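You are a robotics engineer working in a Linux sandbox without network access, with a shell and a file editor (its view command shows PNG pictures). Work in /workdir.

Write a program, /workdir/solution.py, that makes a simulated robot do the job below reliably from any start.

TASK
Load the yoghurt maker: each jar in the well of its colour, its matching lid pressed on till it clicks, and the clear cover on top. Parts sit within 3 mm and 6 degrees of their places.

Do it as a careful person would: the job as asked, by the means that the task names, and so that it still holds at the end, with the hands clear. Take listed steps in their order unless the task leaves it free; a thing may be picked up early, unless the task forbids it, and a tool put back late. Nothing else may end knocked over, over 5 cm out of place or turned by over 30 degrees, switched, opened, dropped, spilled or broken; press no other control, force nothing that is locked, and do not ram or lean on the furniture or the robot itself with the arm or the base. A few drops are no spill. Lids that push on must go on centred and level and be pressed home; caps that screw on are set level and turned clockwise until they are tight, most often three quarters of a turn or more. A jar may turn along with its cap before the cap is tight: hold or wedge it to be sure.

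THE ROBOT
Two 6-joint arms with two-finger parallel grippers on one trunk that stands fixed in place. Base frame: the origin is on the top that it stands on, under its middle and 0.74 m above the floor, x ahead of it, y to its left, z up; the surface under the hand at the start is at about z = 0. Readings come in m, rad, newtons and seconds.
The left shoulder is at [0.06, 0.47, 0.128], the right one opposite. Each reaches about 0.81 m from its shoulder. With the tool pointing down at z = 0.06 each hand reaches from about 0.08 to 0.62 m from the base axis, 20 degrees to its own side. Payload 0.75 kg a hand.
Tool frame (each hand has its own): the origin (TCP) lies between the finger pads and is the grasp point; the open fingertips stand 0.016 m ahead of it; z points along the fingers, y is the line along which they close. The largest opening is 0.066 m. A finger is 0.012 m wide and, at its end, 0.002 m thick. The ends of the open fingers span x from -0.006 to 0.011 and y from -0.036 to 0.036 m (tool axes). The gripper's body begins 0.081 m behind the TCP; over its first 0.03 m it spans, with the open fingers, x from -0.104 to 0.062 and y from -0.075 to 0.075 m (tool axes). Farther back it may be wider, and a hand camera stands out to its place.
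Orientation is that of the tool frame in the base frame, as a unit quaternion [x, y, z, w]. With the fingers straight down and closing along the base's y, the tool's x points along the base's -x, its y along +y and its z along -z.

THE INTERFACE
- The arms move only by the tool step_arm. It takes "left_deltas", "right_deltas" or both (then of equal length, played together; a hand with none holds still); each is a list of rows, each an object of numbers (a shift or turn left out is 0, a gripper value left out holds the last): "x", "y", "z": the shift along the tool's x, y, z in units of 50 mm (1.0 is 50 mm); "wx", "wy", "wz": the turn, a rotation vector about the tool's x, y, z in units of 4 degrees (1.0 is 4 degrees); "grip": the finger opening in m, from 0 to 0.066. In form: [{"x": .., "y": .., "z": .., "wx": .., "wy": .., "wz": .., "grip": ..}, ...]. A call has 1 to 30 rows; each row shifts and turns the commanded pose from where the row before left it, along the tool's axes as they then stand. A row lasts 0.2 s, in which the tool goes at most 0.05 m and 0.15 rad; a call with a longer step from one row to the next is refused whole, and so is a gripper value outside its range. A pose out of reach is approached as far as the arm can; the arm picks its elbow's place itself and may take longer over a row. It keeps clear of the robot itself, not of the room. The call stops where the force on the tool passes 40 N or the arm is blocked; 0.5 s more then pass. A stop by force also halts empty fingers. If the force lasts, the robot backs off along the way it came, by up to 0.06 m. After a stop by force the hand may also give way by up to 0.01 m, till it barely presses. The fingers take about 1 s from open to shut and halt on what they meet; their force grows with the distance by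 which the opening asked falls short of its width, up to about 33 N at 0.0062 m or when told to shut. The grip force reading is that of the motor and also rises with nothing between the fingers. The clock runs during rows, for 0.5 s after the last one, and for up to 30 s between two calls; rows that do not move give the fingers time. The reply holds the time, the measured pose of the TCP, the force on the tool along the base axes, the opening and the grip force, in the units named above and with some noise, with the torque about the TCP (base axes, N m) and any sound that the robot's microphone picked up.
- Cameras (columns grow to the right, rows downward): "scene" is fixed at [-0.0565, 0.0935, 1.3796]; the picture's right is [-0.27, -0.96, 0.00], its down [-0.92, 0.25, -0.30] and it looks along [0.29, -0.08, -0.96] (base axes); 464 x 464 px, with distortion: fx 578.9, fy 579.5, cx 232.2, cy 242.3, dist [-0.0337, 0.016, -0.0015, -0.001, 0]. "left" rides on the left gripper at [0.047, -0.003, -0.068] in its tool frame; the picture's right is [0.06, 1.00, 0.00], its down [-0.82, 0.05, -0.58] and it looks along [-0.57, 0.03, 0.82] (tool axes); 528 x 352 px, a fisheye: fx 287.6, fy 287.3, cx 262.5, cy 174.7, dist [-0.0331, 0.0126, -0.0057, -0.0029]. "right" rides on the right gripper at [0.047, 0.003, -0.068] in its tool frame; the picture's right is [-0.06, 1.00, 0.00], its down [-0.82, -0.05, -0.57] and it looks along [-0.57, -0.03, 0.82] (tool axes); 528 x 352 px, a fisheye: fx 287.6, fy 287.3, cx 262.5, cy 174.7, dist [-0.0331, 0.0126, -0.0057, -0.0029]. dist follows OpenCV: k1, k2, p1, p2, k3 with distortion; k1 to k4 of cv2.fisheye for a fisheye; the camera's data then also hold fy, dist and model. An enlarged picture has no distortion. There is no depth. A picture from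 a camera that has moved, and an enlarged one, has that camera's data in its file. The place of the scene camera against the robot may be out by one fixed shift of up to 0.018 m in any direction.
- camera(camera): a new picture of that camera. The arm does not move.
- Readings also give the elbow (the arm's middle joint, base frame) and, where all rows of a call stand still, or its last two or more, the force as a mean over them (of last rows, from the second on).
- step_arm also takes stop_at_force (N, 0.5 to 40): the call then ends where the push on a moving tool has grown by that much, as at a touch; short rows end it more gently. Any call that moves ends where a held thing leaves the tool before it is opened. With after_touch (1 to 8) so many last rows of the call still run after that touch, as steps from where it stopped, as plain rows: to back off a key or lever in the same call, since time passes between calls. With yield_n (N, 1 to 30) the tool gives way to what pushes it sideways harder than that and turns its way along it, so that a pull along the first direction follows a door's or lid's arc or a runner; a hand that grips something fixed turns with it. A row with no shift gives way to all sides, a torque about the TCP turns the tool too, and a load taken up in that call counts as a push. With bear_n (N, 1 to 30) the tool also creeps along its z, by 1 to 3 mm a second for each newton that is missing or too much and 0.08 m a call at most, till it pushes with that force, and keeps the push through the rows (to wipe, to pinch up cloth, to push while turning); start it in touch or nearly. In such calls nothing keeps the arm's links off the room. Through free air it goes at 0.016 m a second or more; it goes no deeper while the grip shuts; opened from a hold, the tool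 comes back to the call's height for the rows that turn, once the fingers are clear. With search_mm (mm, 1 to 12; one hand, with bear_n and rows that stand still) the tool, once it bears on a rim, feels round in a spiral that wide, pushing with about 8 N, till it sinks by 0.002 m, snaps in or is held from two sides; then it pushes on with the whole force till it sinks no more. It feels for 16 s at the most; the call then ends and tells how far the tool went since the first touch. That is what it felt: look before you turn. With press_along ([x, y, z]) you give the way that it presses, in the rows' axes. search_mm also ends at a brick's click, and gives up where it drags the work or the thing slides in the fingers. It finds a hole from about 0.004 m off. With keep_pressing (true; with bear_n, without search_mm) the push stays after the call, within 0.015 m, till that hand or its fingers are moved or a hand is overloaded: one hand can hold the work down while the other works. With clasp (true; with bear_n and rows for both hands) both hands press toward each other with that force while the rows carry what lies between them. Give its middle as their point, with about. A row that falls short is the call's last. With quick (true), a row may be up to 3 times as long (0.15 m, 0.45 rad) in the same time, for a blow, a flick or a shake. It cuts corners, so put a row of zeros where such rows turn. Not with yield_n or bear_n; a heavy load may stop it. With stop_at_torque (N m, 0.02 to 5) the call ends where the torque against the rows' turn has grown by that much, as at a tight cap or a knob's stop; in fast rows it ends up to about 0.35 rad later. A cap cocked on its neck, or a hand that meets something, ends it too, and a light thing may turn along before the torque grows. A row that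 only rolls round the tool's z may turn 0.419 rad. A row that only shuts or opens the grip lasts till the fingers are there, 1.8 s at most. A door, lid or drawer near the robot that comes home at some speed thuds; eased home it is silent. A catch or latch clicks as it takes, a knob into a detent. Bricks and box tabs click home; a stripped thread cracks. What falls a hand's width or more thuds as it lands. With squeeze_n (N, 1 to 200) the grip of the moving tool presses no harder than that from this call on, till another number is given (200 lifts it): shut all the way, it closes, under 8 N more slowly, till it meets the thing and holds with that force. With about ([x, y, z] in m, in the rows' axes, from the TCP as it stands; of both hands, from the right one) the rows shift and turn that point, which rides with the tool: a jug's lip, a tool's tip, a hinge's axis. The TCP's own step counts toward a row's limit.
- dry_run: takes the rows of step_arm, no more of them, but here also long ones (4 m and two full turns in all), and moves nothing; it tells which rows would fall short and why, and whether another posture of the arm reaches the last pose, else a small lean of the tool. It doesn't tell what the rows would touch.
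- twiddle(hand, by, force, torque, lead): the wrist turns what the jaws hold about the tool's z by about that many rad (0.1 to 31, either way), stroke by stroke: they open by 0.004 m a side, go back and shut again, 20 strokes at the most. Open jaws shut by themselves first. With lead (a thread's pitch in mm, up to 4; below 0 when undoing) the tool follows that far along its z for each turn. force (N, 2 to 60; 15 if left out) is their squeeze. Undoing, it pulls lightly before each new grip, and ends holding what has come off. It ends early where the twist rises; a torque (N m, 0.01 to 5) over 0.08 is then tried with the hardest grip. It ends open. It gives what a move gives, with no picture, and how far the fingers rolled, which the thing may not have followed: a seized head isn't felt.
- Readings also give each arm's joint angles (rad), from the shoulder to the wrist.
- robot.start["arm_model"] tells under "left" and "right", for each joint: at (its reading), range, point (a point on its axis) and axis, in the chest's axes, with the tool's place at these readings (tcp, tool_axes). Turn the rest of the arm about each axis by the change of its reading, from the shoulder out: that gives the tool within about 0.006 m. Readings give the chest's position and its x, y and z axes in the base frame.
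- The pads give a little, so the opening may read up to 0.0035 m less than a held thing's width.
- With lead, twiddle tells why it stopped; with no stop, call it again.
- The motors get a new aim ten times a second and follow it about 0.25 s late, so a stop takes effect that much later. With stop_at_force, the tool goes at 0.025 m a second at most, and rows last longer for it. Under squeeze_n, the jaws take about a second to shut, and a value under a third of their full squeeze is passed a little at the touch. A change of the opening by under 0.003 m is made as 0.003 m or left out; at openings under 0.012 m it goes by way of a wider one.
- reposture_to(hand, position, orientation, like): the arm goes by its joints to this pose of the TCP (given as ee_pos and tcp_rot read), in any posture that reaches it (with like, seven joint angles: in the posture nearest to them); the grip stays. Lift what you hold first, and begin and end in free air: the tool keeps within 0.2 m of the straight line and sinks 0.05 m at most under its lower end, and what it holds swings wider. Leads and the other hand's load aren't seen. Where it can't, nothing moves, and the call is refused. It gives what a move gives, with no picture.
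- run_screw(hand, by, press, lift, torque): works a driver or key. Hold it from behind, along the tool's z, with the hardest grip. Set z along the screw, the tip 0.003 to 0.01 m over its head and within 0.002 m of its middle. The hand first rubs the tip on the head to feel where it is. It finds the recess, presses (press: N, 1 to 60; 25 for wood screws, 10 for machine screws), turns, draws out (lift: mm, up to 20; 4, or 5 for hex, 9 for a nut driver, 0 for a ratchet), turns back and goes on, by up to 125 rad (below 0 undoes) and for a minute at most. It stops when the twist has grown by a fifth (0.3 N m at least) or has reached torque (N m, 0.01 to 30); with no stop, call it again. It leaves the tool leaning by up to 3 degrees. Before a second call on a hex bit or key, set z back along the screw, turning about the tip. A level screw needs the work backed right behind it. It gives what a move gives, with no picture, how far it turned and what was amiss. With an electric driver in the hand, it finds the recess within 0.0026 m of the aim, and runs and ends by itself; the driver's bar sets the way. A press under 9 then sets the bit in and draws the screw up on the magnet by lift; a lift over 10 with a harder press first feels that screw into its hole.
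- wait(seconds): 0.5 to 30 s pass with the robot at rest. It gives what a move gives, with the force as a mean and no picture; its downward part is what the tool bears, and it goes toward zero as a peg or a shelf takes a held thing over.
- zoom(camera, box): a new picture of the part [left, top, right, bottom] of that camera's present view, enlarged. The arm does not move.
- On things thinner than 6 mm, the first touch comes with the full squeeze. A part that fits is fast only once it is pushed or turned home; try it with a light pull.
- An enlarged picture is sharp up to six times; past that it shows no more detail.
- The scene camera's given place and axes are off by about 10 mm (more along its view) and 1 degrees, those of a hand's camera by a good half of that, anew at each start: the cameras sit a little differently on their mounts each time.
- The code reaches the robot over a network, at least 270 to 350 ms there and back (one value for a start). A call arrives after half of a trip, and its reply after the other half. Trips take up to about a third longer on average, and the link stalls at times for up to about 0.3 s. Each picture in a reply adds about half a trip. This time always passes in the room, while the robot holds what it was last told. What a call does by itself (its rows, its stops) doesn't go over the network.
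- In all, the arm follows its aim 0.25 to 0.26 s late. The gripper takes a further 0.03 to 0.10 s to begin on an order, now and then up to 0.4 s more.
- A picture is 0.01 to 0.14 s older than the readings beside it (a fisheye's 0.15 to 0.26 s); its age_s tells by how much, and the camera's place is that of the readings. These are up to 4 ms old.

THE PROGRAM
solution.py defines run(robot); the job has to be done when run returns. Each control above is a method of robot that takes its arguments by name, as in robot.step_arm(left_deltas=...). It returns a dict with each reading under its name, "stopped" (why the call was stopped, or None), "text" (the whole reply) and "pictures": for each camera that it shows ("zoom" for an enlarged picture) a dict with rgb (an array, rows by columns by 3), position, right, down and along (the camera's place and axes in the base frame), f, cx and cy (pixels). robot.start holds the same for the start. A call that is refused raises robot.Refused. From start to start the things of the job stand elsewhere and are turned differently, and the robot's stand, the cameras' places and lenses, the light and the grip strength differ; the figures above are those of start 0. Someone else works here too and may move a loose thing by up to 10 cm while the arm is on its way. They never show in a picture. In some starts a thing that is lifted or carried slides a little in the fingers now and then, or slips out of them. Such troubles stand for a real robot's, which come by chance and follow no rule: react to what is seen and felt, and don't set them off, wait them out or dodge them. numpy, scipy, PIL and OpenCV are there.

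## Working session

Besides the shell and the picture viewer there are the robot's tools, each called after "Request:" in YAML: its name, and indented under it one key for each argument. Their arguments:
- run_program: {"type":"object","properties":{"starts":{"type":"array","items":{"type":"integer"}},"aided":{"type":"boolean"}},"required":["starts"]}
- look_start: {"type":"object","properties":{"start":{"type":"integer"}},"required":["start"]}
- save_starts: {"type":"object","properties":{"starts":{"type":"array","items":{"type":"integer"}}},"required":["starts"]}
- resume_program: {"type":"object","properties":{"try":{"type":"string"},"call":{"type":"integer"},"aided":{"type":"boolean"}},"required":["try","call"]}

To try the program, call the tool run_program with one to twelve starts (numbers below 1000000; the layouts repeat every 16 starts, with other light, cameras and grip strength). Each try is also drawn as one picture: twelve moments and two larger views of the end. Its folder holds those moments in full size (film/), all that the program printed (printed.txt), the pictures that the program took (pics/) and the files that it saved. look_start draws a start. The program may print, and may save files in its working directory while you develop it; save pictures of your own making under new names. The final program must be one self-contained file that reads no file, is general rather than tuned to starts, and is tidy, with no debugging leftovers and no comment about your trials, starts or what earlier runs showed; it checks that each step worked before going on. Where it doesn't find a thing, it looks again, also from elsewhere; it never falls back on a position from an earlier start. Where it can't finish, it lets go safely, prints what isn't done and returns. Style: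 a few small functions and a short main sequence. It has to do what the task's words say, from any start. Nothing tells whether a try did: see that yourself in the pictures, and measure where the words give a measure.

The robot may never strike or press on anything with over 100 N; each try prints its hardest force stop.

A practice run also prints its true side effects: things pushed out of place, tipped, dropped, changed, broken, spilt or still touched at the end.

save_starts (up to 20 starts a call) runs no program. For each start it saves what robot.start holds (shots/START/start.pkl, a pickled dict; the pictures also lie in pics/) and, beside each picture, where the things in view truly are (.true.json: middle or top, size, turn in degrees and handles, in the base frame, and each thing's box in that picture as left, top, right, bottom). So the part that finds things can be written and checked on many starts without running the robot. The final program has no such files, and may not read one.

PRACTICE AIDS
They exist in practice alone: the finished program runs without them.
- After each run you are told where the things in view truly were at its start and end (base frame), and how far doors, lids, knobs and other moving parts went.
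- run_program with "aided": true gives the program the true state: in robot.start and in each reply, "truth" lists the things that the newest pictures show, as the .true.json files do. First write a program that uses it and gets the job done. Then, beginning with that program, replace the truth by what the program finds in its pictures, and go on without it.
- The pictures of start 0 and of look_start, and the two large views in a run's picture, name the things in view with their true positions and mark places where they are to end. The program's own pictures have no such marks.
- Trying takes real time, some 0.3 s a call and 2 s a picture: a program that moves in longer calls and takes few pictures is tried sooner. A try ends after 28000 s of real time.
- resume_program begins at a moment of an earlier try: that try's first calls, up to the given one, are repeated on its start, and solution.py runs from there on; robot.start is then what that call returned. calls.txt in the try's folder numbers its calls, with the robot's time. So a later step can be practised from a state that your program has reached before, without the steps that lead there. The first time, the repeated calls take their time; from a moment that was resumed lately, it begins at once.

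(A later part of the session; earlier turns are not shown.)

```bash
cd /workdir; T(){ grep "^\[" runs/$1/trace.txt | cut -c1-150; }; T 013_start6 | grep -A42 "PLAN green lid" | head -50 | grep -v "track maker"; echo; T 013_start1 | grep -B8 "does not show" | head -10
```

```text
[227] PLAN green lid left tilt 5 roll 45 to [243.  -26.5  78.7] final cost [25.5  0.5]
[230]   track green lid s94 q62 [-2.6 -6.   0.1 -4.4  0.7  0. ]
[232]   track green lid s64 q49 [ 3.3  2.8 -1.9  4.2 -3.7  0.2]
[234]   track green lid s82 q57 [-2.2 -1.1  2.1 -0.   0.3 -0. ]
[236]   track green lid s95 q57 [-0.4  0.8  0.9 -3.2  3.2 -0.2]
[238]   track green lid s80 q45 [ 0.9  0.9 -0.1  2.1 -1.5  0.1]
[240]   track green lid s88 q51 [ 0.   0.8 -0.3  4.3 -4.2  0.2]
[240]  took True w 51.4 [-2.1  0.2  1.  -0.8 -8.7  0. ]
[244]    off [-1.2 -3.2 33.1] t1.3 true [-0.4 -3.4 36. ] t8 Fz 3.6
[246]    off [ 1.4  1.3 13.9] t0.8 true [ 1.6  1.6 16. ] t8 Fz 2.1
[248]    off [ 0.6  0.2 13.2] t0.2 true [ 0.6  0.6 15. ] t7 Fz 1.0
[250]    off [ 0.6 -0.7  3.6] t0.3 true [ 0.6 -0.4  5. ] t7 Fz 3.7
[250]  entered
[251]    ! step_arm stopped in row 8 (left hand): the force on the tool changed by as much as was asked; the commanded pose now li snap
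[251]  press 20 True F [1.9, -4.8, 4.4] [ 0.6 -1.4  0. ] t1
[255]   track green lid s78 q51 [ 0.6 -3.3 -2.3 -0.7 -0.5  0. ]
[255]  SEATED False green lid [ 0.7 -1.3 -3.5] t1.4 true [ 0.6 -0.4  0. ] t0
[255] PLAN green lid right tilt 5 roll 345 to [241.8 -25.2  78.8] final cost [47.3 37.1]
[258]   track green lid s79 q51 [ 5.8 20.3  0.8  5.8 -2.5  0.1]
[260]   track green lid s68 q48 [-3.3 -0.2 -2.4  1.3  0.4  0.1]
[262]   track green lid s79 q48 [-1.9 -2.5  1.9 -2.4  1.5  0. ]
[264]   track green lid s73 q43 [-0.2 -1.  -0.3 -0.3 -0.4 -0. ]
[266]   track green lid s76 q38 [ 1.1 -0.4 -0.1  0.1 -0.2 -0. ]
[266]  took True w 51.4 [ 1.5 -0.3  0.5  0.4  0.3  0.1]
[269]    off [ -0.2 -16.4  39.6] t4.3 true [  0.6 -15.4  41. ] t4 Fz -5.4
[271]    off [-1.3 -3.7 37.3] t0.6 true [-1.4 -3.4 39. ] t1 Fz -1.4
[273]    off [ 0.4  1.5 18.2] t0.3 true [-0.4  1.6 19. ] t0 Fz 2.3
[275]    off [-0.2  1.3 11.6] t0.2 true [-0.4  1.6 13. ] t0 Fz -2.4
[277]    off [-0.1 -0.1 10.8] t0.1 true [-0.4  0.6 12. ] t0 Fz -2.6
[279]    off [ 0.1 -0.  14.2] t0.1 true [-0.4  0.6 15. ] t0 Fz -7.9
[281]    off [0.9 0.7 3.8] t0.2 true [0.6 0.6 5. ] t0 Fz 2.4
[281]  entered
[282]    ! step_arm stopped in row 7 (right hand): the force on the tool changed by as much as was asked; the commanded pose now l None
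[282]  press 20 False F [-1.9, -7.7, -3.5] [ 0.6 -0.4  0. ] t0
[283]    ! step_arm stopped in row 10 (right hand): the force on the tool changed by as much as was asked; the commanded pose now  None
[283]  press 28 False F [-1.3, -1.0, -3.3] [0.6 0.6 0. ] t0
[284]   track green lid s57 q27 [-0.1 -0.4  3.5  1.7 -4.8 -0.3]

[198]   track maker s73 q25 [ 1.1 -1.4  0.5  0.1  0.   0. ]
[198]    off [-0.9  0.4 28.7] t0.2 true [-1.3  0.9 30. ] t1 Fz -1.9
[200]   track maker s66 q21 [ 0.  -0.7 -0.2 -0.  -0.1 -0. ]
[200]    off [ 0.2 -0.2 18. ] t0.3 true [-0.3 -0.1 19. ] t2 Fz 2.3
[200]  entered
[202]  bear (4, 1.4) {} moved [-0.4  0.2 -2.9] F [-0.8, -1.3, 4.0]
[206]   track green jar s33 q4 [ 0.5  1.7  0.9 -0.5  0.5  0. ]
[206]   track maker s72 q38 [-0.2  2.6  1.   0.1  0.1  0. ]
[206] PRINT Starting afresh: the green jar does not show in its seat
```

```bash
cd /workdir && T(){ grep "^\[" runs/$1/trace.txt | cut -c1-150; }; T 013_start21 | grep -A70 "PLAN cover" | grep -v "track cover" | head -28; echo; T 013_start7 | grep -A70 "PLAN cover" | grep -v "track cover" | head -22; for s in 6 21 1 7; do T 013_start$s | grep SEATED | cut -c6-; done
```

```text
[378] PLAN cover right tilt 0 roll 0 to [292.4 -72.5  38.4] final cost [2.  0.9]
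[390]  took True w 27.0 [-0.1 -1.8  1.2  1.2 -0.3 -0.1]
[393]   track maker s66 q17 [ 7.3 -7.6  2.8 -0.6 -4.1 -0.1]
[393]    off [ 2.6  7.9 79.5] t2.4 true [ 4.  4. 84.] t2 Fz -5.6
[395]   track maker s65 q16 [-0.5  0.1  0.5 -0.3  0.1 -0. ]
[395]    off [ 1.4 -1.7 76.9] t0.0 true [ 1. -5. 81.] t2 Fz 1.0
[397]   track maker s52 q9 [-0.7 -0.3 -0.2 -0.7 -0.4 -0. ]
[397]    off [-0.2 -0.6 36.8] t1.3 true [-1. -4. 41.] t1 Fz 0.5
[399]   track maker s46 q2 [-0.6 -0.3  0.1 -0.2  0.2 -0. ]
[399]    off [ 0.4  0.2 20.3] t0.9 true [ 0. -2. 24.] t2 Fz 1.5
[401]   track maker s40 q1 [-0.2  0.1  0.1  0.   0.1  0. ]
[401]  TROUBLE the maker is not where it was
[406]  bear (3, 2.6) {} moved [  0.6   0.4 -14.5] F [0.2, -0.1, 2.0]
[409]  set down [  89.1 -192.    43.8] (array([  91., -199.,   41.]), 0)
[409] PRINT Starting afresh: the maker is not where it was
[428] SURVEY missing [] [(array([ 2.1,  0.6, -4.9]), np.float64(0.97)), (array([ 4.3,  0.1, -1.3]), np.float64(0.97))]
[428] PLAN cover right tilt 0 roll 0 to [282.8 -81.   42.7] final cost [1.8 0.9]
[433]  took False w 66.0 
[433] PLAN cover right tilt 0 roll 135 to [282.8 -81.   42.7] final cost [2.  1.1]
[443]  took True w 27.0 [-1.8 -0.4  2.1  0.2 -0.5 -0.1]
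[446]   track maker s69 q20 [11.3  4.2 -0.9  1.5 -1.2  0. ]
[446]    off [-11.6   0.5  73.8] t1.7 true [-13.   0.  79.] t4 Fz -5.2
[448]   track maker s66 q18 [ 0.4 -0.5 -0.2 -0.3  0.2 -0. ]
[448]    off [-2.2 -0.7 72.2] t0.4 true [-5. -1. 78.] t2 Fz 0.6
[450]   track maker s73 q18 [-1.6 -0.6 -0.1  0.1  0.1  0. ]
[450]    off [ 2.   1.2 30.5] t0.2 true [-1.  1. 36.] t2 Fz 2.3
[452]   track maker s57 q2 [-0.   0.   0.3  0.  -0.3 -0. ]
[452]    off [ 1.2 -2.6 12.3] t0.5 true [-2. -3. 18.] t2 Fz 1.2

[335] PLAN cover right tilt 15 roll 0 to [309.    8.9  42. ] final cost [34.3  3.5]
[346]  took True w 27.1 [ 1.6 -0.7  0.6  0.6  0.3 -0.3]
[350]   track maker s58 q5 [16.7  8.9 -4.4  1.8 -4.8  0.2]
[350]    off [-10.4  -8.4  78.4] t5.1 true [-9. -8. 79.] t7 Fz 3.4
[352]   track maker s62 q9 [ 1.6 -0.7  0.  -0.1 -0.4 -0. ]
[352]    off [-1.7 -0.2 76.1] t0.8 true [-2. -1. 77.] t2 Fz 0.8
[354]   track maker s46 q1 [-3.  -0.2  0.5 -0.5  0.1 -0. ]
[354]    off [ 2.2  0.6 32.7] t0.6 true [ 1. -1. 34.] t1 Fz 1.2
[356]   track maker s35 q1 [-2.7 -0.6  0.7 -0.8  0.6 -0.1]
[356]  TROUBLE the maker is not where it was
[361]  bear (3, 2.6) {} moved [  0.5   0.1 -15.8] F [-0.5, 1.1, 4.8]
[364]  set down [ 180.5 -132.2   44.4] (array([ 182., -139.,   41.]), 0)
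[364] PRINT Starting afresh: the maker is not where it was
[401] SURVEY missing [] [(array([-5.7, -0.3,  4.7]), np.float64(0.97)), (array([ 0.6, -5.3, -2.1]), np.float64(0.97))]
[401] PLAN cover right tilt 10 roll 0 to [304.3  19.   44. ] final cost [25.1  1.6]
[411]  took True w 27.1 [-1.1 -1.5  1.9  1.1 -0.5 -0.7]
[415]   track maker s49 q4 [20.1 -1.4 -6.4 -0.9 -3.2 -0. ]
[415]    off [-15.    0.6  71.4] t3.7 true [-15.   0.  73.] t5 Fz 2.1
[417]   track maker s59 q8 [ 0.3 -1.4 -0.3  0.3  0.3  0. ]
[417]    off [ 0.8  3.5 75.7] t0.6 true [-1.  1. 78.] t1 Fz -7.3
[419]   track maker s42 q1 [-4.1 -0.5  1.4 -0.9  0.2 -0. ]
[419]  TROUBLE the maker is not where it was
 SEATED True blue jar [1.8 0.6 0.8] t1.8 true [-0.6 -0.6  0. ] t0
  SEATED True red jar [-0.5 -0.5 -0.1] t2.1 true [ 0.4 -1.4  0. ] t0
  SEATED True green jar [-0.4 -1.7 -1.7] t1.0 true [ 0.6 -0.4  0. ] t0
  SEATED True yellow jar [-1.1 -1.1 -0.3] t2.0 true [ 1.6 -0.6  0. ] t0
  SEATED True blue lid [-2.  -0.1 -2.9] t2.3 true [-0.6  0.4  0. ] t0
  SEATED True red lid [ 0.5 -0.5 -0.6] t0.7 true [ 0.4 -1.4  0. ] t0
  SEATED False green lid [ 0.7 -1.3 -3.5] t1.4 true [ 0.6 -0.4  0. ] t0
 SEATED True blue jar [ 0.1 -0.9  0.1] t0.6 true [ 0.4 -1.5  0. ] t0
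  SEATED True red jar [ 0.8 -1.4 -0.4] t1.2 true [-0.5 -0.4  0. ] t0
  SEATED True green jar [-1.3 -0.9 -1.3] t1.9 true [ 1.6 -0.5  0. ] t0
  SEATED True yellow jar [ 0.5 -0.6  0.9] t1.3 true [ 0.5 -0.6  0. ] t0
  SEATED True blue lid [-1.1  0.7 -1.6] t5.0 true [-0.6  0.5  0. ] t0
  SEATED True red lid [ 0.4  0.3 -0.4] t0.7 true [0.5 0.6 0. ] t0
  SEATED True green lid [-0.7 -1.3 -0.8] t1.2 true [-0.4 -1.5  0. ] t0
  SEATED True yellow lid [ 0.4  0.3 -1.8] t1.1 true [-0.5  0.4  0. ] t0
 SEATED False blue jar [-1.5  3.3  3.4] t1.3 true [-0.7 -0.9  0. ] t0
  SEATED True blue jar [ 0.8 -0.3 -2.4] t0.5 true [ 0.3 -0.9  0. ] t0
  SEATED True red jar [ 0.4 -0.5 -1.6] t0.9 true [ 0.1 -0.3  0. ] t0
  SEATED True blue jar [ 0.9 -0.7 -2.8] t1.2 true [-0.6 -0.5  0. ] t0
  SEATED True red jar [ 0.6 -0.8 -0.1] t0.7 true [ 1.5 -0.4  0. ] t0
  SEATED True green jar [ 0.  -0.9  0. ] t0.7 true [ 0.6 -1.5  0. ] t0
  SEATED True yellow jar [-0.3 -0.4 -0.7] t1.2 true [ 1.5 -0.6  0. ] t0
  SEATED True blue lid [-0.7  0.8 -0.8] t0.3 true [-0.6  1.5  0. ] t0
  SEATED True red lid [0.4 1.4 0.3] t1.2 true [1.5 1.6 0. ] t0
  SEATED True green lid [ 0.4 -1.5 -2.2] t2.6 true [ 0.6 -0.5  0. ] t0
  SEATED True yellow lid [ 0.6 -0.5  0. ] t1.0 true [ 0.5 -0.6  0. ] t0
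  SEATED False cover [ 1.   1.3 -4.9] t0.6 true [-1. -1.  2.] t0
```

```bash
cd /workdir && wc -l src/*.py dev/*.py && cat src/p1_vision.py
```

```text
   461 src/p1_vision.py
   283 src/p2_motion.py
   268 src/p3_task.py
    17 dev/a1.py
    41 dev/a2.py
    46 dev/a3.py
    10 dev/a4.py
    47 dev/base.py
     9 dev/calls.py
    58 dev/dbg.py
    30 dev/e1.py
    15 dev/e2.py
    28 dev/e3.py
    31 dev/e4.py
    23 dev/e5.py
    30 dev/kin.py
    13 dev/mont.py
   458 dev/p1_old.py
     7 dev/rc.py
    19 dev/rv.py
  1012 dev/sol.py
    16 dev/t1.py
    17 dev/t10.py
    32 dev/t11.py
    38 dev/t12.py
    11 dev/t13.py
    10 dev/t14.py
    41 dev/t15.py
     8 dev/t16.py
     9 dev/t17.py
    63 dev/t2.py
    23 dev/t3.py
    10 dev/t4.py
    16 dev/t5.py
    14 dev/t6.py
    17 dev/t7.py
     8 dev/t8.py
    34 dev/t9.py
    45 dev/tv.py
    79 dev/vis.py
  3397 total
"""Loads the yoghurt maker: the jars into their wells, the lids onto the jars, the cover on top.

Things are found by fitting their outlines to the hand cameras' pictures, and every approach is
steered by what the hand's own camera sees. Lengths are in mm, angles in degrees, poses are 4 x 4.
"""
from collections import namedtuple

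import cv2
import numpy as np
from scipy.optimize import least_squares
from scipy.spatial.transform import Rotation

COLOURS = ("blue", "red", "green", "yellow")
WELL_ANGLE = dict(blue=135, red=45, green=-45, yellow=-135)
DECK, WELL_FLOOR, LID_SEAT, OPEN = 40, 14, 76, 66
Body = namedtuple("Body", "radius height")
BODY = dict(jar=Body(25, 72), lid=Body(26, 16), cover=Body(92, 82), knob=Body(14, 25), maker=Body(100, 50))
UP = np.array([0.0, 0.0, 1.0])


# ---------------------------------------------------------------- poses

def shift(x=0.0, y=0.0, z=0.0):
    pose = np.eye(4)
    pose[:3, 3] = x, y, z
    return pose


def turn(x=0.0, y=0.0, z=0.0):
    pose = np.eye(4)
    pose[:3, :3] = Rotation.from_rotvec([x, y, z], degrees=True).as_matrix()
    return pose


def carry(pose, points):
    """The points as the pose, or each of a stack of poses, moves them."""
    return points @ np.swapaxes(pose[..., :3, :3], -1, -2) + pose[..., None, :3, 3]


def nudged(pose, step):
    """The pose shifted by step[:3] and turned about its own origin by step[3:], in base axes."""
    return shift(*(pose[:3, 3] + step[:3])) @ turn(*step[3:]) @ shift(*-pose[:3, 3]) @ pose


def gap(a, b):
    """The step that nudges pose a onto pose b."""
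    spin = Rotation.from_matrix(b[:3, :3] @ a[:3, :3].T).as_rotvec(degrees=True)
    return np.r_[b[:3, 3] - a[:3, 3], spin]


def swing(a, b):
    """The shortest turn from direction a to direction b, as a rotation vector."""
    axis = np.cross(a, b)
    return axis / (norm(axis) + 1e-9) * np.degrees(np.arctan2(norm(axis), a @ b))


def lean(pose):
    return norm(swing(UP, pose[:3, 2]))


def norm(v):
    return np.linalg.norm(v, axis=-1)


def polar(radius, angle):
    angle = np.radians(angle)
    return np.stack([radius * np.cos(angle), radius * np.sin(angle), 0 * angle], -1)


def bearing(v):
    return np.degrees(np.arctan2(v[..., 1], v[..., 0]))


def wrap(angle):
    return (angle + 180) % 360 - 180


def well(maker, colour, height):
    return maker @ shift(*polar(56, WELL_ANGLE[colour]) + height * UP)


# ---------------------------------------------------------------- outlines
# An outline is a list of strokes, a part's top first. A stroke has the tint that lies on its left, and a function
# that gives its points, in the thing's frame, for a stack of eye places.

def tint(name, rgb):
    """How much pixels show a tint, whatever the light's strength."""
    r, g, b = np.moveaxis(np.log(rgb + 12), -1, 0)
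    if name == "red":
        return r - g - 0.6 * np.maximum(g - b, 0)
    if name == "green":
        return g - np.maximum(r, b)
    if name == "blue":
        return b - np.maximum(r, g)
    if name == "yellow":
        return g - b - 1.4 * abs(r - g)
    if name == "dark":
        return -(r + g + b) / 4
    if name == "cool":
        return b - r
    if name == "pale":
        return np.where((r - b > 0.25) & (abs(g - r + 0.3) < 0.25), 3 * (g - r), np.nan)
    return -(np.maximum(np.maximum(r, g), b) - np.minimum(np.minimum(r, g), b))


TINT_FLOOR = dict(red=0.2, green=0.05, blue=0.05, yellow=0.2, grey=-0.6)
Stroke = namedtuple("Stroke", "tint points crisp", defaults=[False])


def line(a, b, count=12):
    return lambda eye: np.linspace(a, b, count) + 0 * eye[:, None]


def disc(radius, z, centre=(0, 0, 0), count=40):
    """A circle that is seen from above."""
    ring = polar(radius, np.linspace(0, 360, count, endpoint=False)) + centre + z * UP
    return lambda eye: ring + np.where(eye[:, 2] - z > 0.3 * norm(eye), 0, np.nan)[:, None, None]


def wall(radius, start, end, count=12):
    """A line on the side of a cylinder; its ends are (across, z), across from -1 to 1 as seen."""
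    across, z = np.linspace(start, end, count).T

    def points(eye):
        half = np.degrees(np.arccos(np.minimum(1, radius / (norm(eye[:, :2]) + 1e-9))))
        return polar(radius, bearing(eye)[:, None] + half[:, None] * across) + z[:, None] * UP
    return points


def rear(radius, z, count=60):
    """The far part of a cylinder's top edge, where it is the silhouette."""
    def points(eye):
        half = np.degrees(np.arccos(np.minimum(1, radius / (norm(eye[:, :2]) + 1e-9))))
        return polar(radius, bearing(eye)[:, None] + np.linspace(half, 360 - half, count, axis=1)) + z * UP
    return points


def jar_outline(colour):
    corners = [(-1, 28), (1, 28), (1, 54), (-1, 54), (-1, 28)]
    label = [Stroke(colour, wall(25, a, b, 16 if a[1] == b[1] else 6)) for a, b in zip(corners, corners[1:])]
    return [Stroke("grey", disc(20.3, 68), True), Stroke("grey", wall(24, (-0.7, 2), (0.7, 2)))] + label


def lid_outline(colour):
    return [Stroke(colour, disc(25.1, 16, count=60), True), Stroke(colour, wall(26, (-0.85, 0), (0.85, 0), 24))]


def maker_outline(radius, z):
    """The rim, and a coloured circle at each well: the ring on the deck, or the lid's top."""
    circles = [Stroke(c, disc(radius, z, polar(56, WELL_ANGLE[c]))) for c in COLOURS]
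    return circles + [Stroke("grey", disc(100, 50, count=100))]


def cover_outline():
    return [Stroke("cool", disc(14, 82), True), Stroke("dark", wall(14, (-0.9, 57), (0.9, 57))),
            Stroke("cool", rear(91, 57)), Stroke("cool", wall(92, (-1, 0), (1, 0), 20))]


def sheet_outline(name, corners):
    return [Stroke(name, line(a, b, 20)) for a, b in zip(corners, corners[1:])]


FINGER_EDGE = np.array([(16.7, 48.3, -20.6), (9, 34.3, 16), (9, 33, 16), (-1.1, 33, 16),
                        (-11.3, 35.3, -17.6), (-20.8, 37.6, -47.3)])
FINGER_ROOT = np.array([(28, 58, -35), (28, 78, -35), (30, 85, -60), (-35, 38, -66)])


def finger(points, side, width):
    return ((points + (0, (width - OPEN) / 2, 0)) * (1, side, 1))[::-side]


def finger_outline(width):
    edges = [finger(FINGER_EDGE, side, width) for side in (-1, 1)]
    return [Stroke("dark", line(b, a)) for e in edges for a, b in zip(e, e[1:]) if norm(a - b) > 5]


OUTLINE = {("jar", c): jar_outline(c) for c in COLOURS} | {("lid", c): lid_outline(c) for c in COLOURS} | {
    ("maker", None): maker_outline(33, DECK),
    ("cover", None): cover_outline(),
    ("board", None): sheet_outline("pale", [(125, 125, 10), (-125, 125, 10), (-125, -125, 10), (125, -125, 10), (125, 125, 10)]),
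    ("leaflet", None): sheet_outline("grey", [(67, 210, 132), (0, 210, 0), (0, -210, 0), (67, -210, 132)]),
}
LOADED_MAKER = maker_outline(25.5, LID_SEAT + 16)


# ---------------------------------------------------------------- pictures

Fit = namedtuple("Fit", "pose support quality")


class View:
    """One picture of a hand camera, with the camera's pose."""

    def __init__(self, picture, eye):
        self.eye = eye
        self.focal = np.array([picture["f"], picture["fy"]])
        self.centre = np.array([picture["cx"], picture["cy"]])
        self.dist = picture["dist"]
        self.rgb = cv2.GaussianBlur(picture["rgb"].astype(np.float32), (0, 0), 0.7)
        self.grid = np.stack(np.meshgrid(*map(np.arange, self.rgb.shape[1::-1])), -1)
        self.rgb[norm(self.grid - self.centre) > 285] = np.nan

    def _bend(self, angle):
        return 1 + sum(k * angle ** (2 * i + 2) for i, k in enumerate(self.dist))

    def pixels(self, points):
        p = (points - self.eye[:3, 3]) @ self.eye[:3, :3]
        off = norm(p[..., :2]) + 1e-9
        angle = np.minimum(np.arctan2(off, p[..., 2]), 1.4)
        return p[..., :2] * (angle * self._bend(angle) / off)[..., None] * self.focal + self.centre

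    def ground(self, pixels, z):
        """Where the pixels' rays meet the level z."""
        p = (pixels - self.centre) / self.focal
        off = angle = norm(p) + 1e-9
        for _ in range(4):
            angle = off / self._bend(angle)
        rays = np.c_[p * (np.sin(angle) / off)[:, None], np.cos(angle)] @ self.eye[:3, :3].T
        return self.eye[:3, 3] + rays * ((z - self.eye[2, 3]) / np.minimum(rays[:, 2], -0.05))[:, None]

    def colours(self, pixels):
        flat = np.nan_to_num(pixels, nan=-9).astype(np.float32).reshape(len(pixels), -1, 2)
        return np.concatenate([cv2.remap(self.rgb, flat[i:i + 30000], None, cv2.INTER_LINEAR, borderValue=(np.nan,) * 3)
                               for i in range(0, len(flat), 30000)])

    def hide(self, points, margin=4):
        """Blanks the part of the picture that a convex thing with these points takes up."""
        mask = np.zeros(self.rgb.shape[:2], np.uint8)
        hull = cv2.convexHull(self.pixels(points).round().astype(np.int32))
        cv2.fillConvexPoly(mask, hull, 1)
        cv2.polylines(mask, [hull], True, 1, 2 * margin)
        self.rgb[mask > 0] = np.nan

    def trace(self, stroke, poses):
        """A stroke's points, pixels, outward normals and pixel spacing, for a stack of poses."""
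        points = stroke.points(carry(np.linalg.inv(poses), self.eye[None, :3, 3])[:, 0])
        pixels = self.pixels(carry(poses, points))
        along = np.gradient(pixels, axis=1)
        length = norm(along) + 1e-9
        return points, pixels, along[..., ::-1] * (-1, 1) / length[..., None], length

    def contrast(self, outline, poses, width):
        """For each pose, how well the tints just inside and outside its outline agree with it."""
        agree, seen = {}, {}
        for stroke in outline:
            _, pixels, normal, length = self.trace(stroke, poses)
            inside, outside = (tint(stroke.tint, self.colours(pixels + s * width * normal)) for s in (-1, 1))
            fall = inside - np.maximum(outside, TINT_FLOOR.get(stroke.tint, -9))
            weight, group = np.minimum(length, 3), stroke.tint in COLOURS
            agree[group] = agree.get(group, 0) + np.nansum(np.clip(fall / 0.25, -0.5, 1) * weight, 1)
            seen[group] = seen.get(group, 10) + np.nansum(np.where(np.isnan(fall), 0.4, 1) * weight, 1)
        return np.prod([np.maximum(agree[g] / seen[g], 0.01) for g in agree], 0) ** (1 / len(agree))

    def edges(self, stroke, pose, reach):
        """Looks across a stroke for its edge: points, edge pixels, normals, and strengths."""
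        points, pixels, normal, length = (a[0] for a in self.trace(stroke, pose[None]))
        steps = np.arange(-reach - 4.5, reach + 4.6, 0.5)
        across = pixels[:, None] + normal[:, None] * steps[:, None]
        rgb = np.mean([self.colours(across + k * normal[:, None, ::-1] * (-1, 1)) for k in (-1, 0, 1)], 0)
        value = np.log(rgb + 12) if stroke.crisp else tint(stroke.tint, rgb)
        fall = value[:, :-6] - value[:, 6:]
        fall = np.nan_to_num(norm(fall) if stroke.crisp else fall)
        fall = fall[:, 6:-6] - np.maximum(0, np.minimum(fall[:, :-12], fall[:, 12:]))
        if stroke.crisp:
            fall[np.cumsum(np.minimum(0, np.diff(fall, prepend=0)) * (fall > 0.1), 1) < -0.04] = 0
        best = (fall * np.exp(-0.5 * (steps[9:-9] / reach) ** 2)).argmax(1)
        rows = np.arange(len(best))
        near = rgb[rows[:, None], best[:, None] + np.arange(5, 14)]
        jump = near[:, 0] - near[:, -1]
        share = ((near - near[:, -1:]) * jump[:, None]).sum(2) / ((jump ** 2).sum(1)[:, None] + 1e-6)
        offset = steps[best + 5] + 0.5 * (np.clip(share, 0, 1).sum(1) - 0.5)
        strength = np.where(np.isnan(rgb[:, len(steps) // 2 - 5:len(steps) // 2 + 6]).any((1, 2)), np.nan, fall[rows, best])
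        return points, pixels + normal * offset[:, None], normal, strength, np.minimum(length / 3, 1)

    def fit(self, outline, guess, slack, reaches=(7, 5, 3, 2)):
        """Draws a pose onto the edges near its outline; slack is the trust in the guess (mm, deg)."""
        pose, slack = guess, np.repeat(slack, 3)
        for reach in reaches:
            found = zip(*(self.edges(stroke, pose, reach) for stroke in outline))
            points, target, normal, strength, weight = map(np.concatenate, found)
            good = (strength > 0.08) & np.isfinite(target[:, 0])

            def misses(poses):
                return ((self.pixels(carry(poses, points[good])) - target[good]) * normal[good]).sum(-1)
            for spread in (reach, reach / 2, reach / 4):
                miss = misses(pose)
                slope = (misses(np.array([nudged(pose, 0.01 * e) for e in np.eye(6)])) - miss) / 0.01
                pull = slope * weight[good] / (1 + (miss / spread) ** 2) ** 2
                step = np.linalg.solve(pull @ slope.T + np.diag(slack ** -2.0), gap(pose, guess) / slack ** 2 - pull @ miss)
                pose = nudged(pose, step)
        self.debug = points, target, good, misses(pose)
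        support = weight[good][abs(misses(pose)) < 1].sum() / (weight[np.isfinite(strength)].sum() + 3)
        return Fit(pose, support, support * self.contrast(outline, pose[None], 2)[0])

    def best(self, outline, poses, width, slack, count=1):
        """The fit from the most likely of many poses."""
        order = np.argsort(-self.contrast(outline, poses, width))
        return max((self.fit(outline, poses[i], slack) for i in order[:count]), key=lambda fit: fit.quality)


def spread(pose, places):
    """Copies of a pose, shifted by each of the places."""
    poses = np.tile(pose, (len(places), 1, 1))
    poses[:, :3, 3] += places
    return poses


def lattice(*axes):
    return np.stack(np.meshgrid(*axes, indexing="ij"), -1).reshape(-1, len(axes))


def camera_pose(picture):
    pose = shift(*1000 * np.array(picture["position"]))
    pose[:3, :3] = Rotation.from_matrix(np.array([picture[k] for k in ("right", "down", "along")]).T).as_matrix()
    return pose


def tool_pose(reading, side):
    pose = shift(*1000 * np.array(reading[side + "_ee_pos"]))
    pose[:3, :3] = Rotation.from_quat(reading[side + "_tcp_rot"]).as_matrix()
    return pose


def measure_mount(picture, nominal, width):
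    """The camera's pose in the tool frame, from where the fingers show."""
    view, steps = View(picture, nominal), np.arange(-14, 15, 2)
    fit = view.best(finger_outline(width), spread(np.eye(4), lattice(steps, steps, steps)), 4, (6, 0.4))
    return fit._replace(pose=np.linalg.inv(fit.pose) @ nominal)


def snapshot(picture, nominal, mount, width):
    """A view with the fingers blanked out, and the tool's pose at that moment."""
    tool = camera_pose(picture) @ np.linalg.inv(nominal)
    view = View(picture, tool @ mount)
    for side in (-1, 1):
        view.hide(carry(tool, finger(np.r_[FINGER_EDGE, FINGER_ROOT], side, width)), 2)
    view.tool = tool
    return view


def hull(kind, pose, grow=0):
    """Points on the two end circles of a round thing."""
    radius, height = BODY[kind]
    ring = polar(radius + grow, np.arange(0, 360, 15))
    return carry(pose, np.r_[ring, ring + height * UP])


def middle(kind, pose):
    return pose[:3, 3] + pose[:3, 2] * (BODY[kind].height / 2 if kind in BODY else 0)


def guesses(view, key):
    """Poses that a thing might have, going by the picture's tints alone."""
    kind, colour = key
    name = colour or dict(maker="red", cover="cool").get(kind)
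    if name is None:
        places = view.ground(view.grid[::12, ::12].reshape(-1, 2), 0)
        places = places[norm(places - view.eye[:3, 3]) < 800]
        yaws = range(0, 90, 6) if kind == "board" else range(-12, 13, 6)
        return np.concatenate([spread(turn(z=yaw), places) for yaw in yaws]), 7
    seeds = view.grid[::3, ::3][tint(name, view.rgb[::3, ::3]) > (0 if kind == "cover" else 0.3)]
    if kind == "maker":
        seeds = (seeds[:, None] + polar(12, np.arange(0, 360, 90))[:, :2]).reshape(-1, 2)[::7]
        places = view.ground(seeds, DECK) - DECK * UP
        return np.concatenate([spread(turn(z=yaw) @ shift(*-polar(56, 45)), places) for yaw in range(0, 360, 8)]), 4
    if kind != "jar":
        return spread(shift(z=-BODY[kind].height), view.ground(seeds, BODY[kind].height + 4)), 3
    poses = []
    for slant, step, level in ((0, 360, 46), (50, 30, 45), (90, 15, 28)):
        for yaw in range(0, 360, step):
            pose = turn(z=yaw) @ turn(y=slant)
            facing = view.eye[:3, 3] - view.ground(seeds, level)
            facing -= np.outer(facing @ pose[:3, 2], pose[:3, 2])
            facing *= 25 / norm(facing)[:, None]
            poses.append(spread(pose @ shift(z=-41), view.ground(seeds, level + facing[:, 2]) - facing))
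    return np.concatenate(poses), 2.5


def search(view, key, possible):
    """The best fit of a thing anywhere in the picture where it can be."""
    poses, width = guesses(view, key)
    poses = poses[possible(poses[:, :3, 3] + poses[:, :3, 2] * 25)]
    if not len(poses):
        return Fit(None, 0, 0)
    return view.best(OUTLINE[key], poses, width, (15, 3 if key[1] is None else 15), 4)


def track(view, outline, guess, span, slack):
    """The best fit of an outline within span of a guessed pose."""
    steps = np.arange(-span, span + 0.1, 3)
    poses = spread(guess, lattice(steps, steps, steps[abs(steps) < 16][::2]))
    fits = view.fit(outline, guess, slack), view.best(outline, poses, 3.5, slack, 2)
    return max(fits, key=lambda fit: fit.support)


# ---------------------------------------------------------------- the scene
# A scene maps each thing's key, (kind, colour), to its pose.

MAKER, COVER, BOARD, LEAFLET = (("maker", None), ("cover", None), ("board", None), ("leaflet", None))
PARTS = [(kind, colour) for kind in ("jar", "lid") for colour in COLOURS] + [COVER]
SURE = dict(leaflet=0.4, maker=0.4, board=0.2, cover=0.3, lid=0.45, jar=0.25)
Sighting = namedtuple("Sighting", "view key pose quality")


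def on_open_table(places, scene):
    """Which places are on the table, and neither behind the leaflet nor in the maker."""
    free = (places[:, 0] < 650) & (abs(places[:, 1]) < 650)
    if LEAFLET in scene:
        x, y, _ = carry(np.linalg.inv(scene[LEAFLET]), places).T
        free &= (x < 35) | (abs(y) > 210 + x / 2)
    if MAKER in scene:
        free &= norm(places[:, :2] - scene[MAKER][:2, 3]) > 95
    return free


def sightings(views, keys, scene):
    """Where the views show each of the things; what is found is blanked out for the later ones."""
    found, scene = [], dict(scene)
    for key in sorted(keys, key=lambda key: list(SURE).index(key[0])):
        others = {k: pose for k, pose in scene.items() if k != key}
        fits = [search(view, key, lambda places: on_open_table(places, others)) for view in views]
        best = max(fits, key=lambda fit: fit.quality)
        if best.quality < SURE[key[0]]:
            continue
        scene[key] = best.pose
        for view, fit in zip(views, fits):
            if fit.quality > 0.7 * SURE[key[0]] and norm(fit.pose[:3, 3] - best.pose[:3, 3]) < 75:
                found.append(Sighting(view, key, fit.pose, fit.quality))
                if key[0] in ("lid", "maker"):
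                    view.hide(hull(key[0], fit.pose), 1)
    return found


def reconcile(views, found):
    """The scene that best explains the sightings, given that each view's pose is a little off."""
    solid = [s for s in found if s.key[0] in BODY]
    keys = sorted({s.key for s in solid}, key=str)
    view_of, thing_of = [views.index(s.view) for s in solid], [keys.index(s.key) for s in solid]
    seen = np.array([middle(s.key[0], s.pose) for s in solid]).reshape(-1, 3)
    rays = seen - np.array([s.view.eye[:3, 3] for s in solid]).reshape(-1, 3)
    along = rays / norm(rays)[:, None]
    rise = seen[:, 2] - [hull(s.key[0], s.pose)[:, 2].min() - (5 if s.key[1] else 0) for s in solid]
    level = [i for i, s in enumerate(solid) if s.key == MAKER]
    slope = np.array([swing(solid[i].pose[:3, 2], UP) for i in level]).reshape(-1, 3)
    trust = np.array([s.quality for s in solid])[:, None]

    def misses(x):
        fix, places = x[:6 * len(views)].reshape(-1, 6), x[6 * len(views):].reshape(-1, 3)
        off = seen + fix[view_of, :3] + np.cross(np.radians(fix[view_of, 3:]), rays) - places[thing_of]
        off -= 0.75 * along * (off * along).sum(1)[:, None]
        return np.r_[(fix / (6, 6, 6, 3, 3, 2)).ravel(), (off * trust).ravel(), (places[thing_of, 2] - rise) / 8,
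                     (fix[view_of][level, 3:5] - slope[:, :2]).ravel()]
    start = np.r_[np.zeros(6 * len(views)), seen[[thing_of.index(i) for i in range(len(keys))]].ravel()]
    fixes = least_squares(misses, start, loss="soft_l1").x
    scene = {}
    for s in sorted(found, key=lambda s: s.quality):
        pose = nudged(s.view.eye, fixes[6 * views.index(s.view):][:6]) @ np.linalg.inv(s.view.eye) @ s.pose
        if s.key in keys:
            pose[:3, 3] += fixes[6 * len(views) + 3 * keys.index(s.key):][:3] - middle(s.key[0], pose)
        scene[s.key] = pose
    return scene
```

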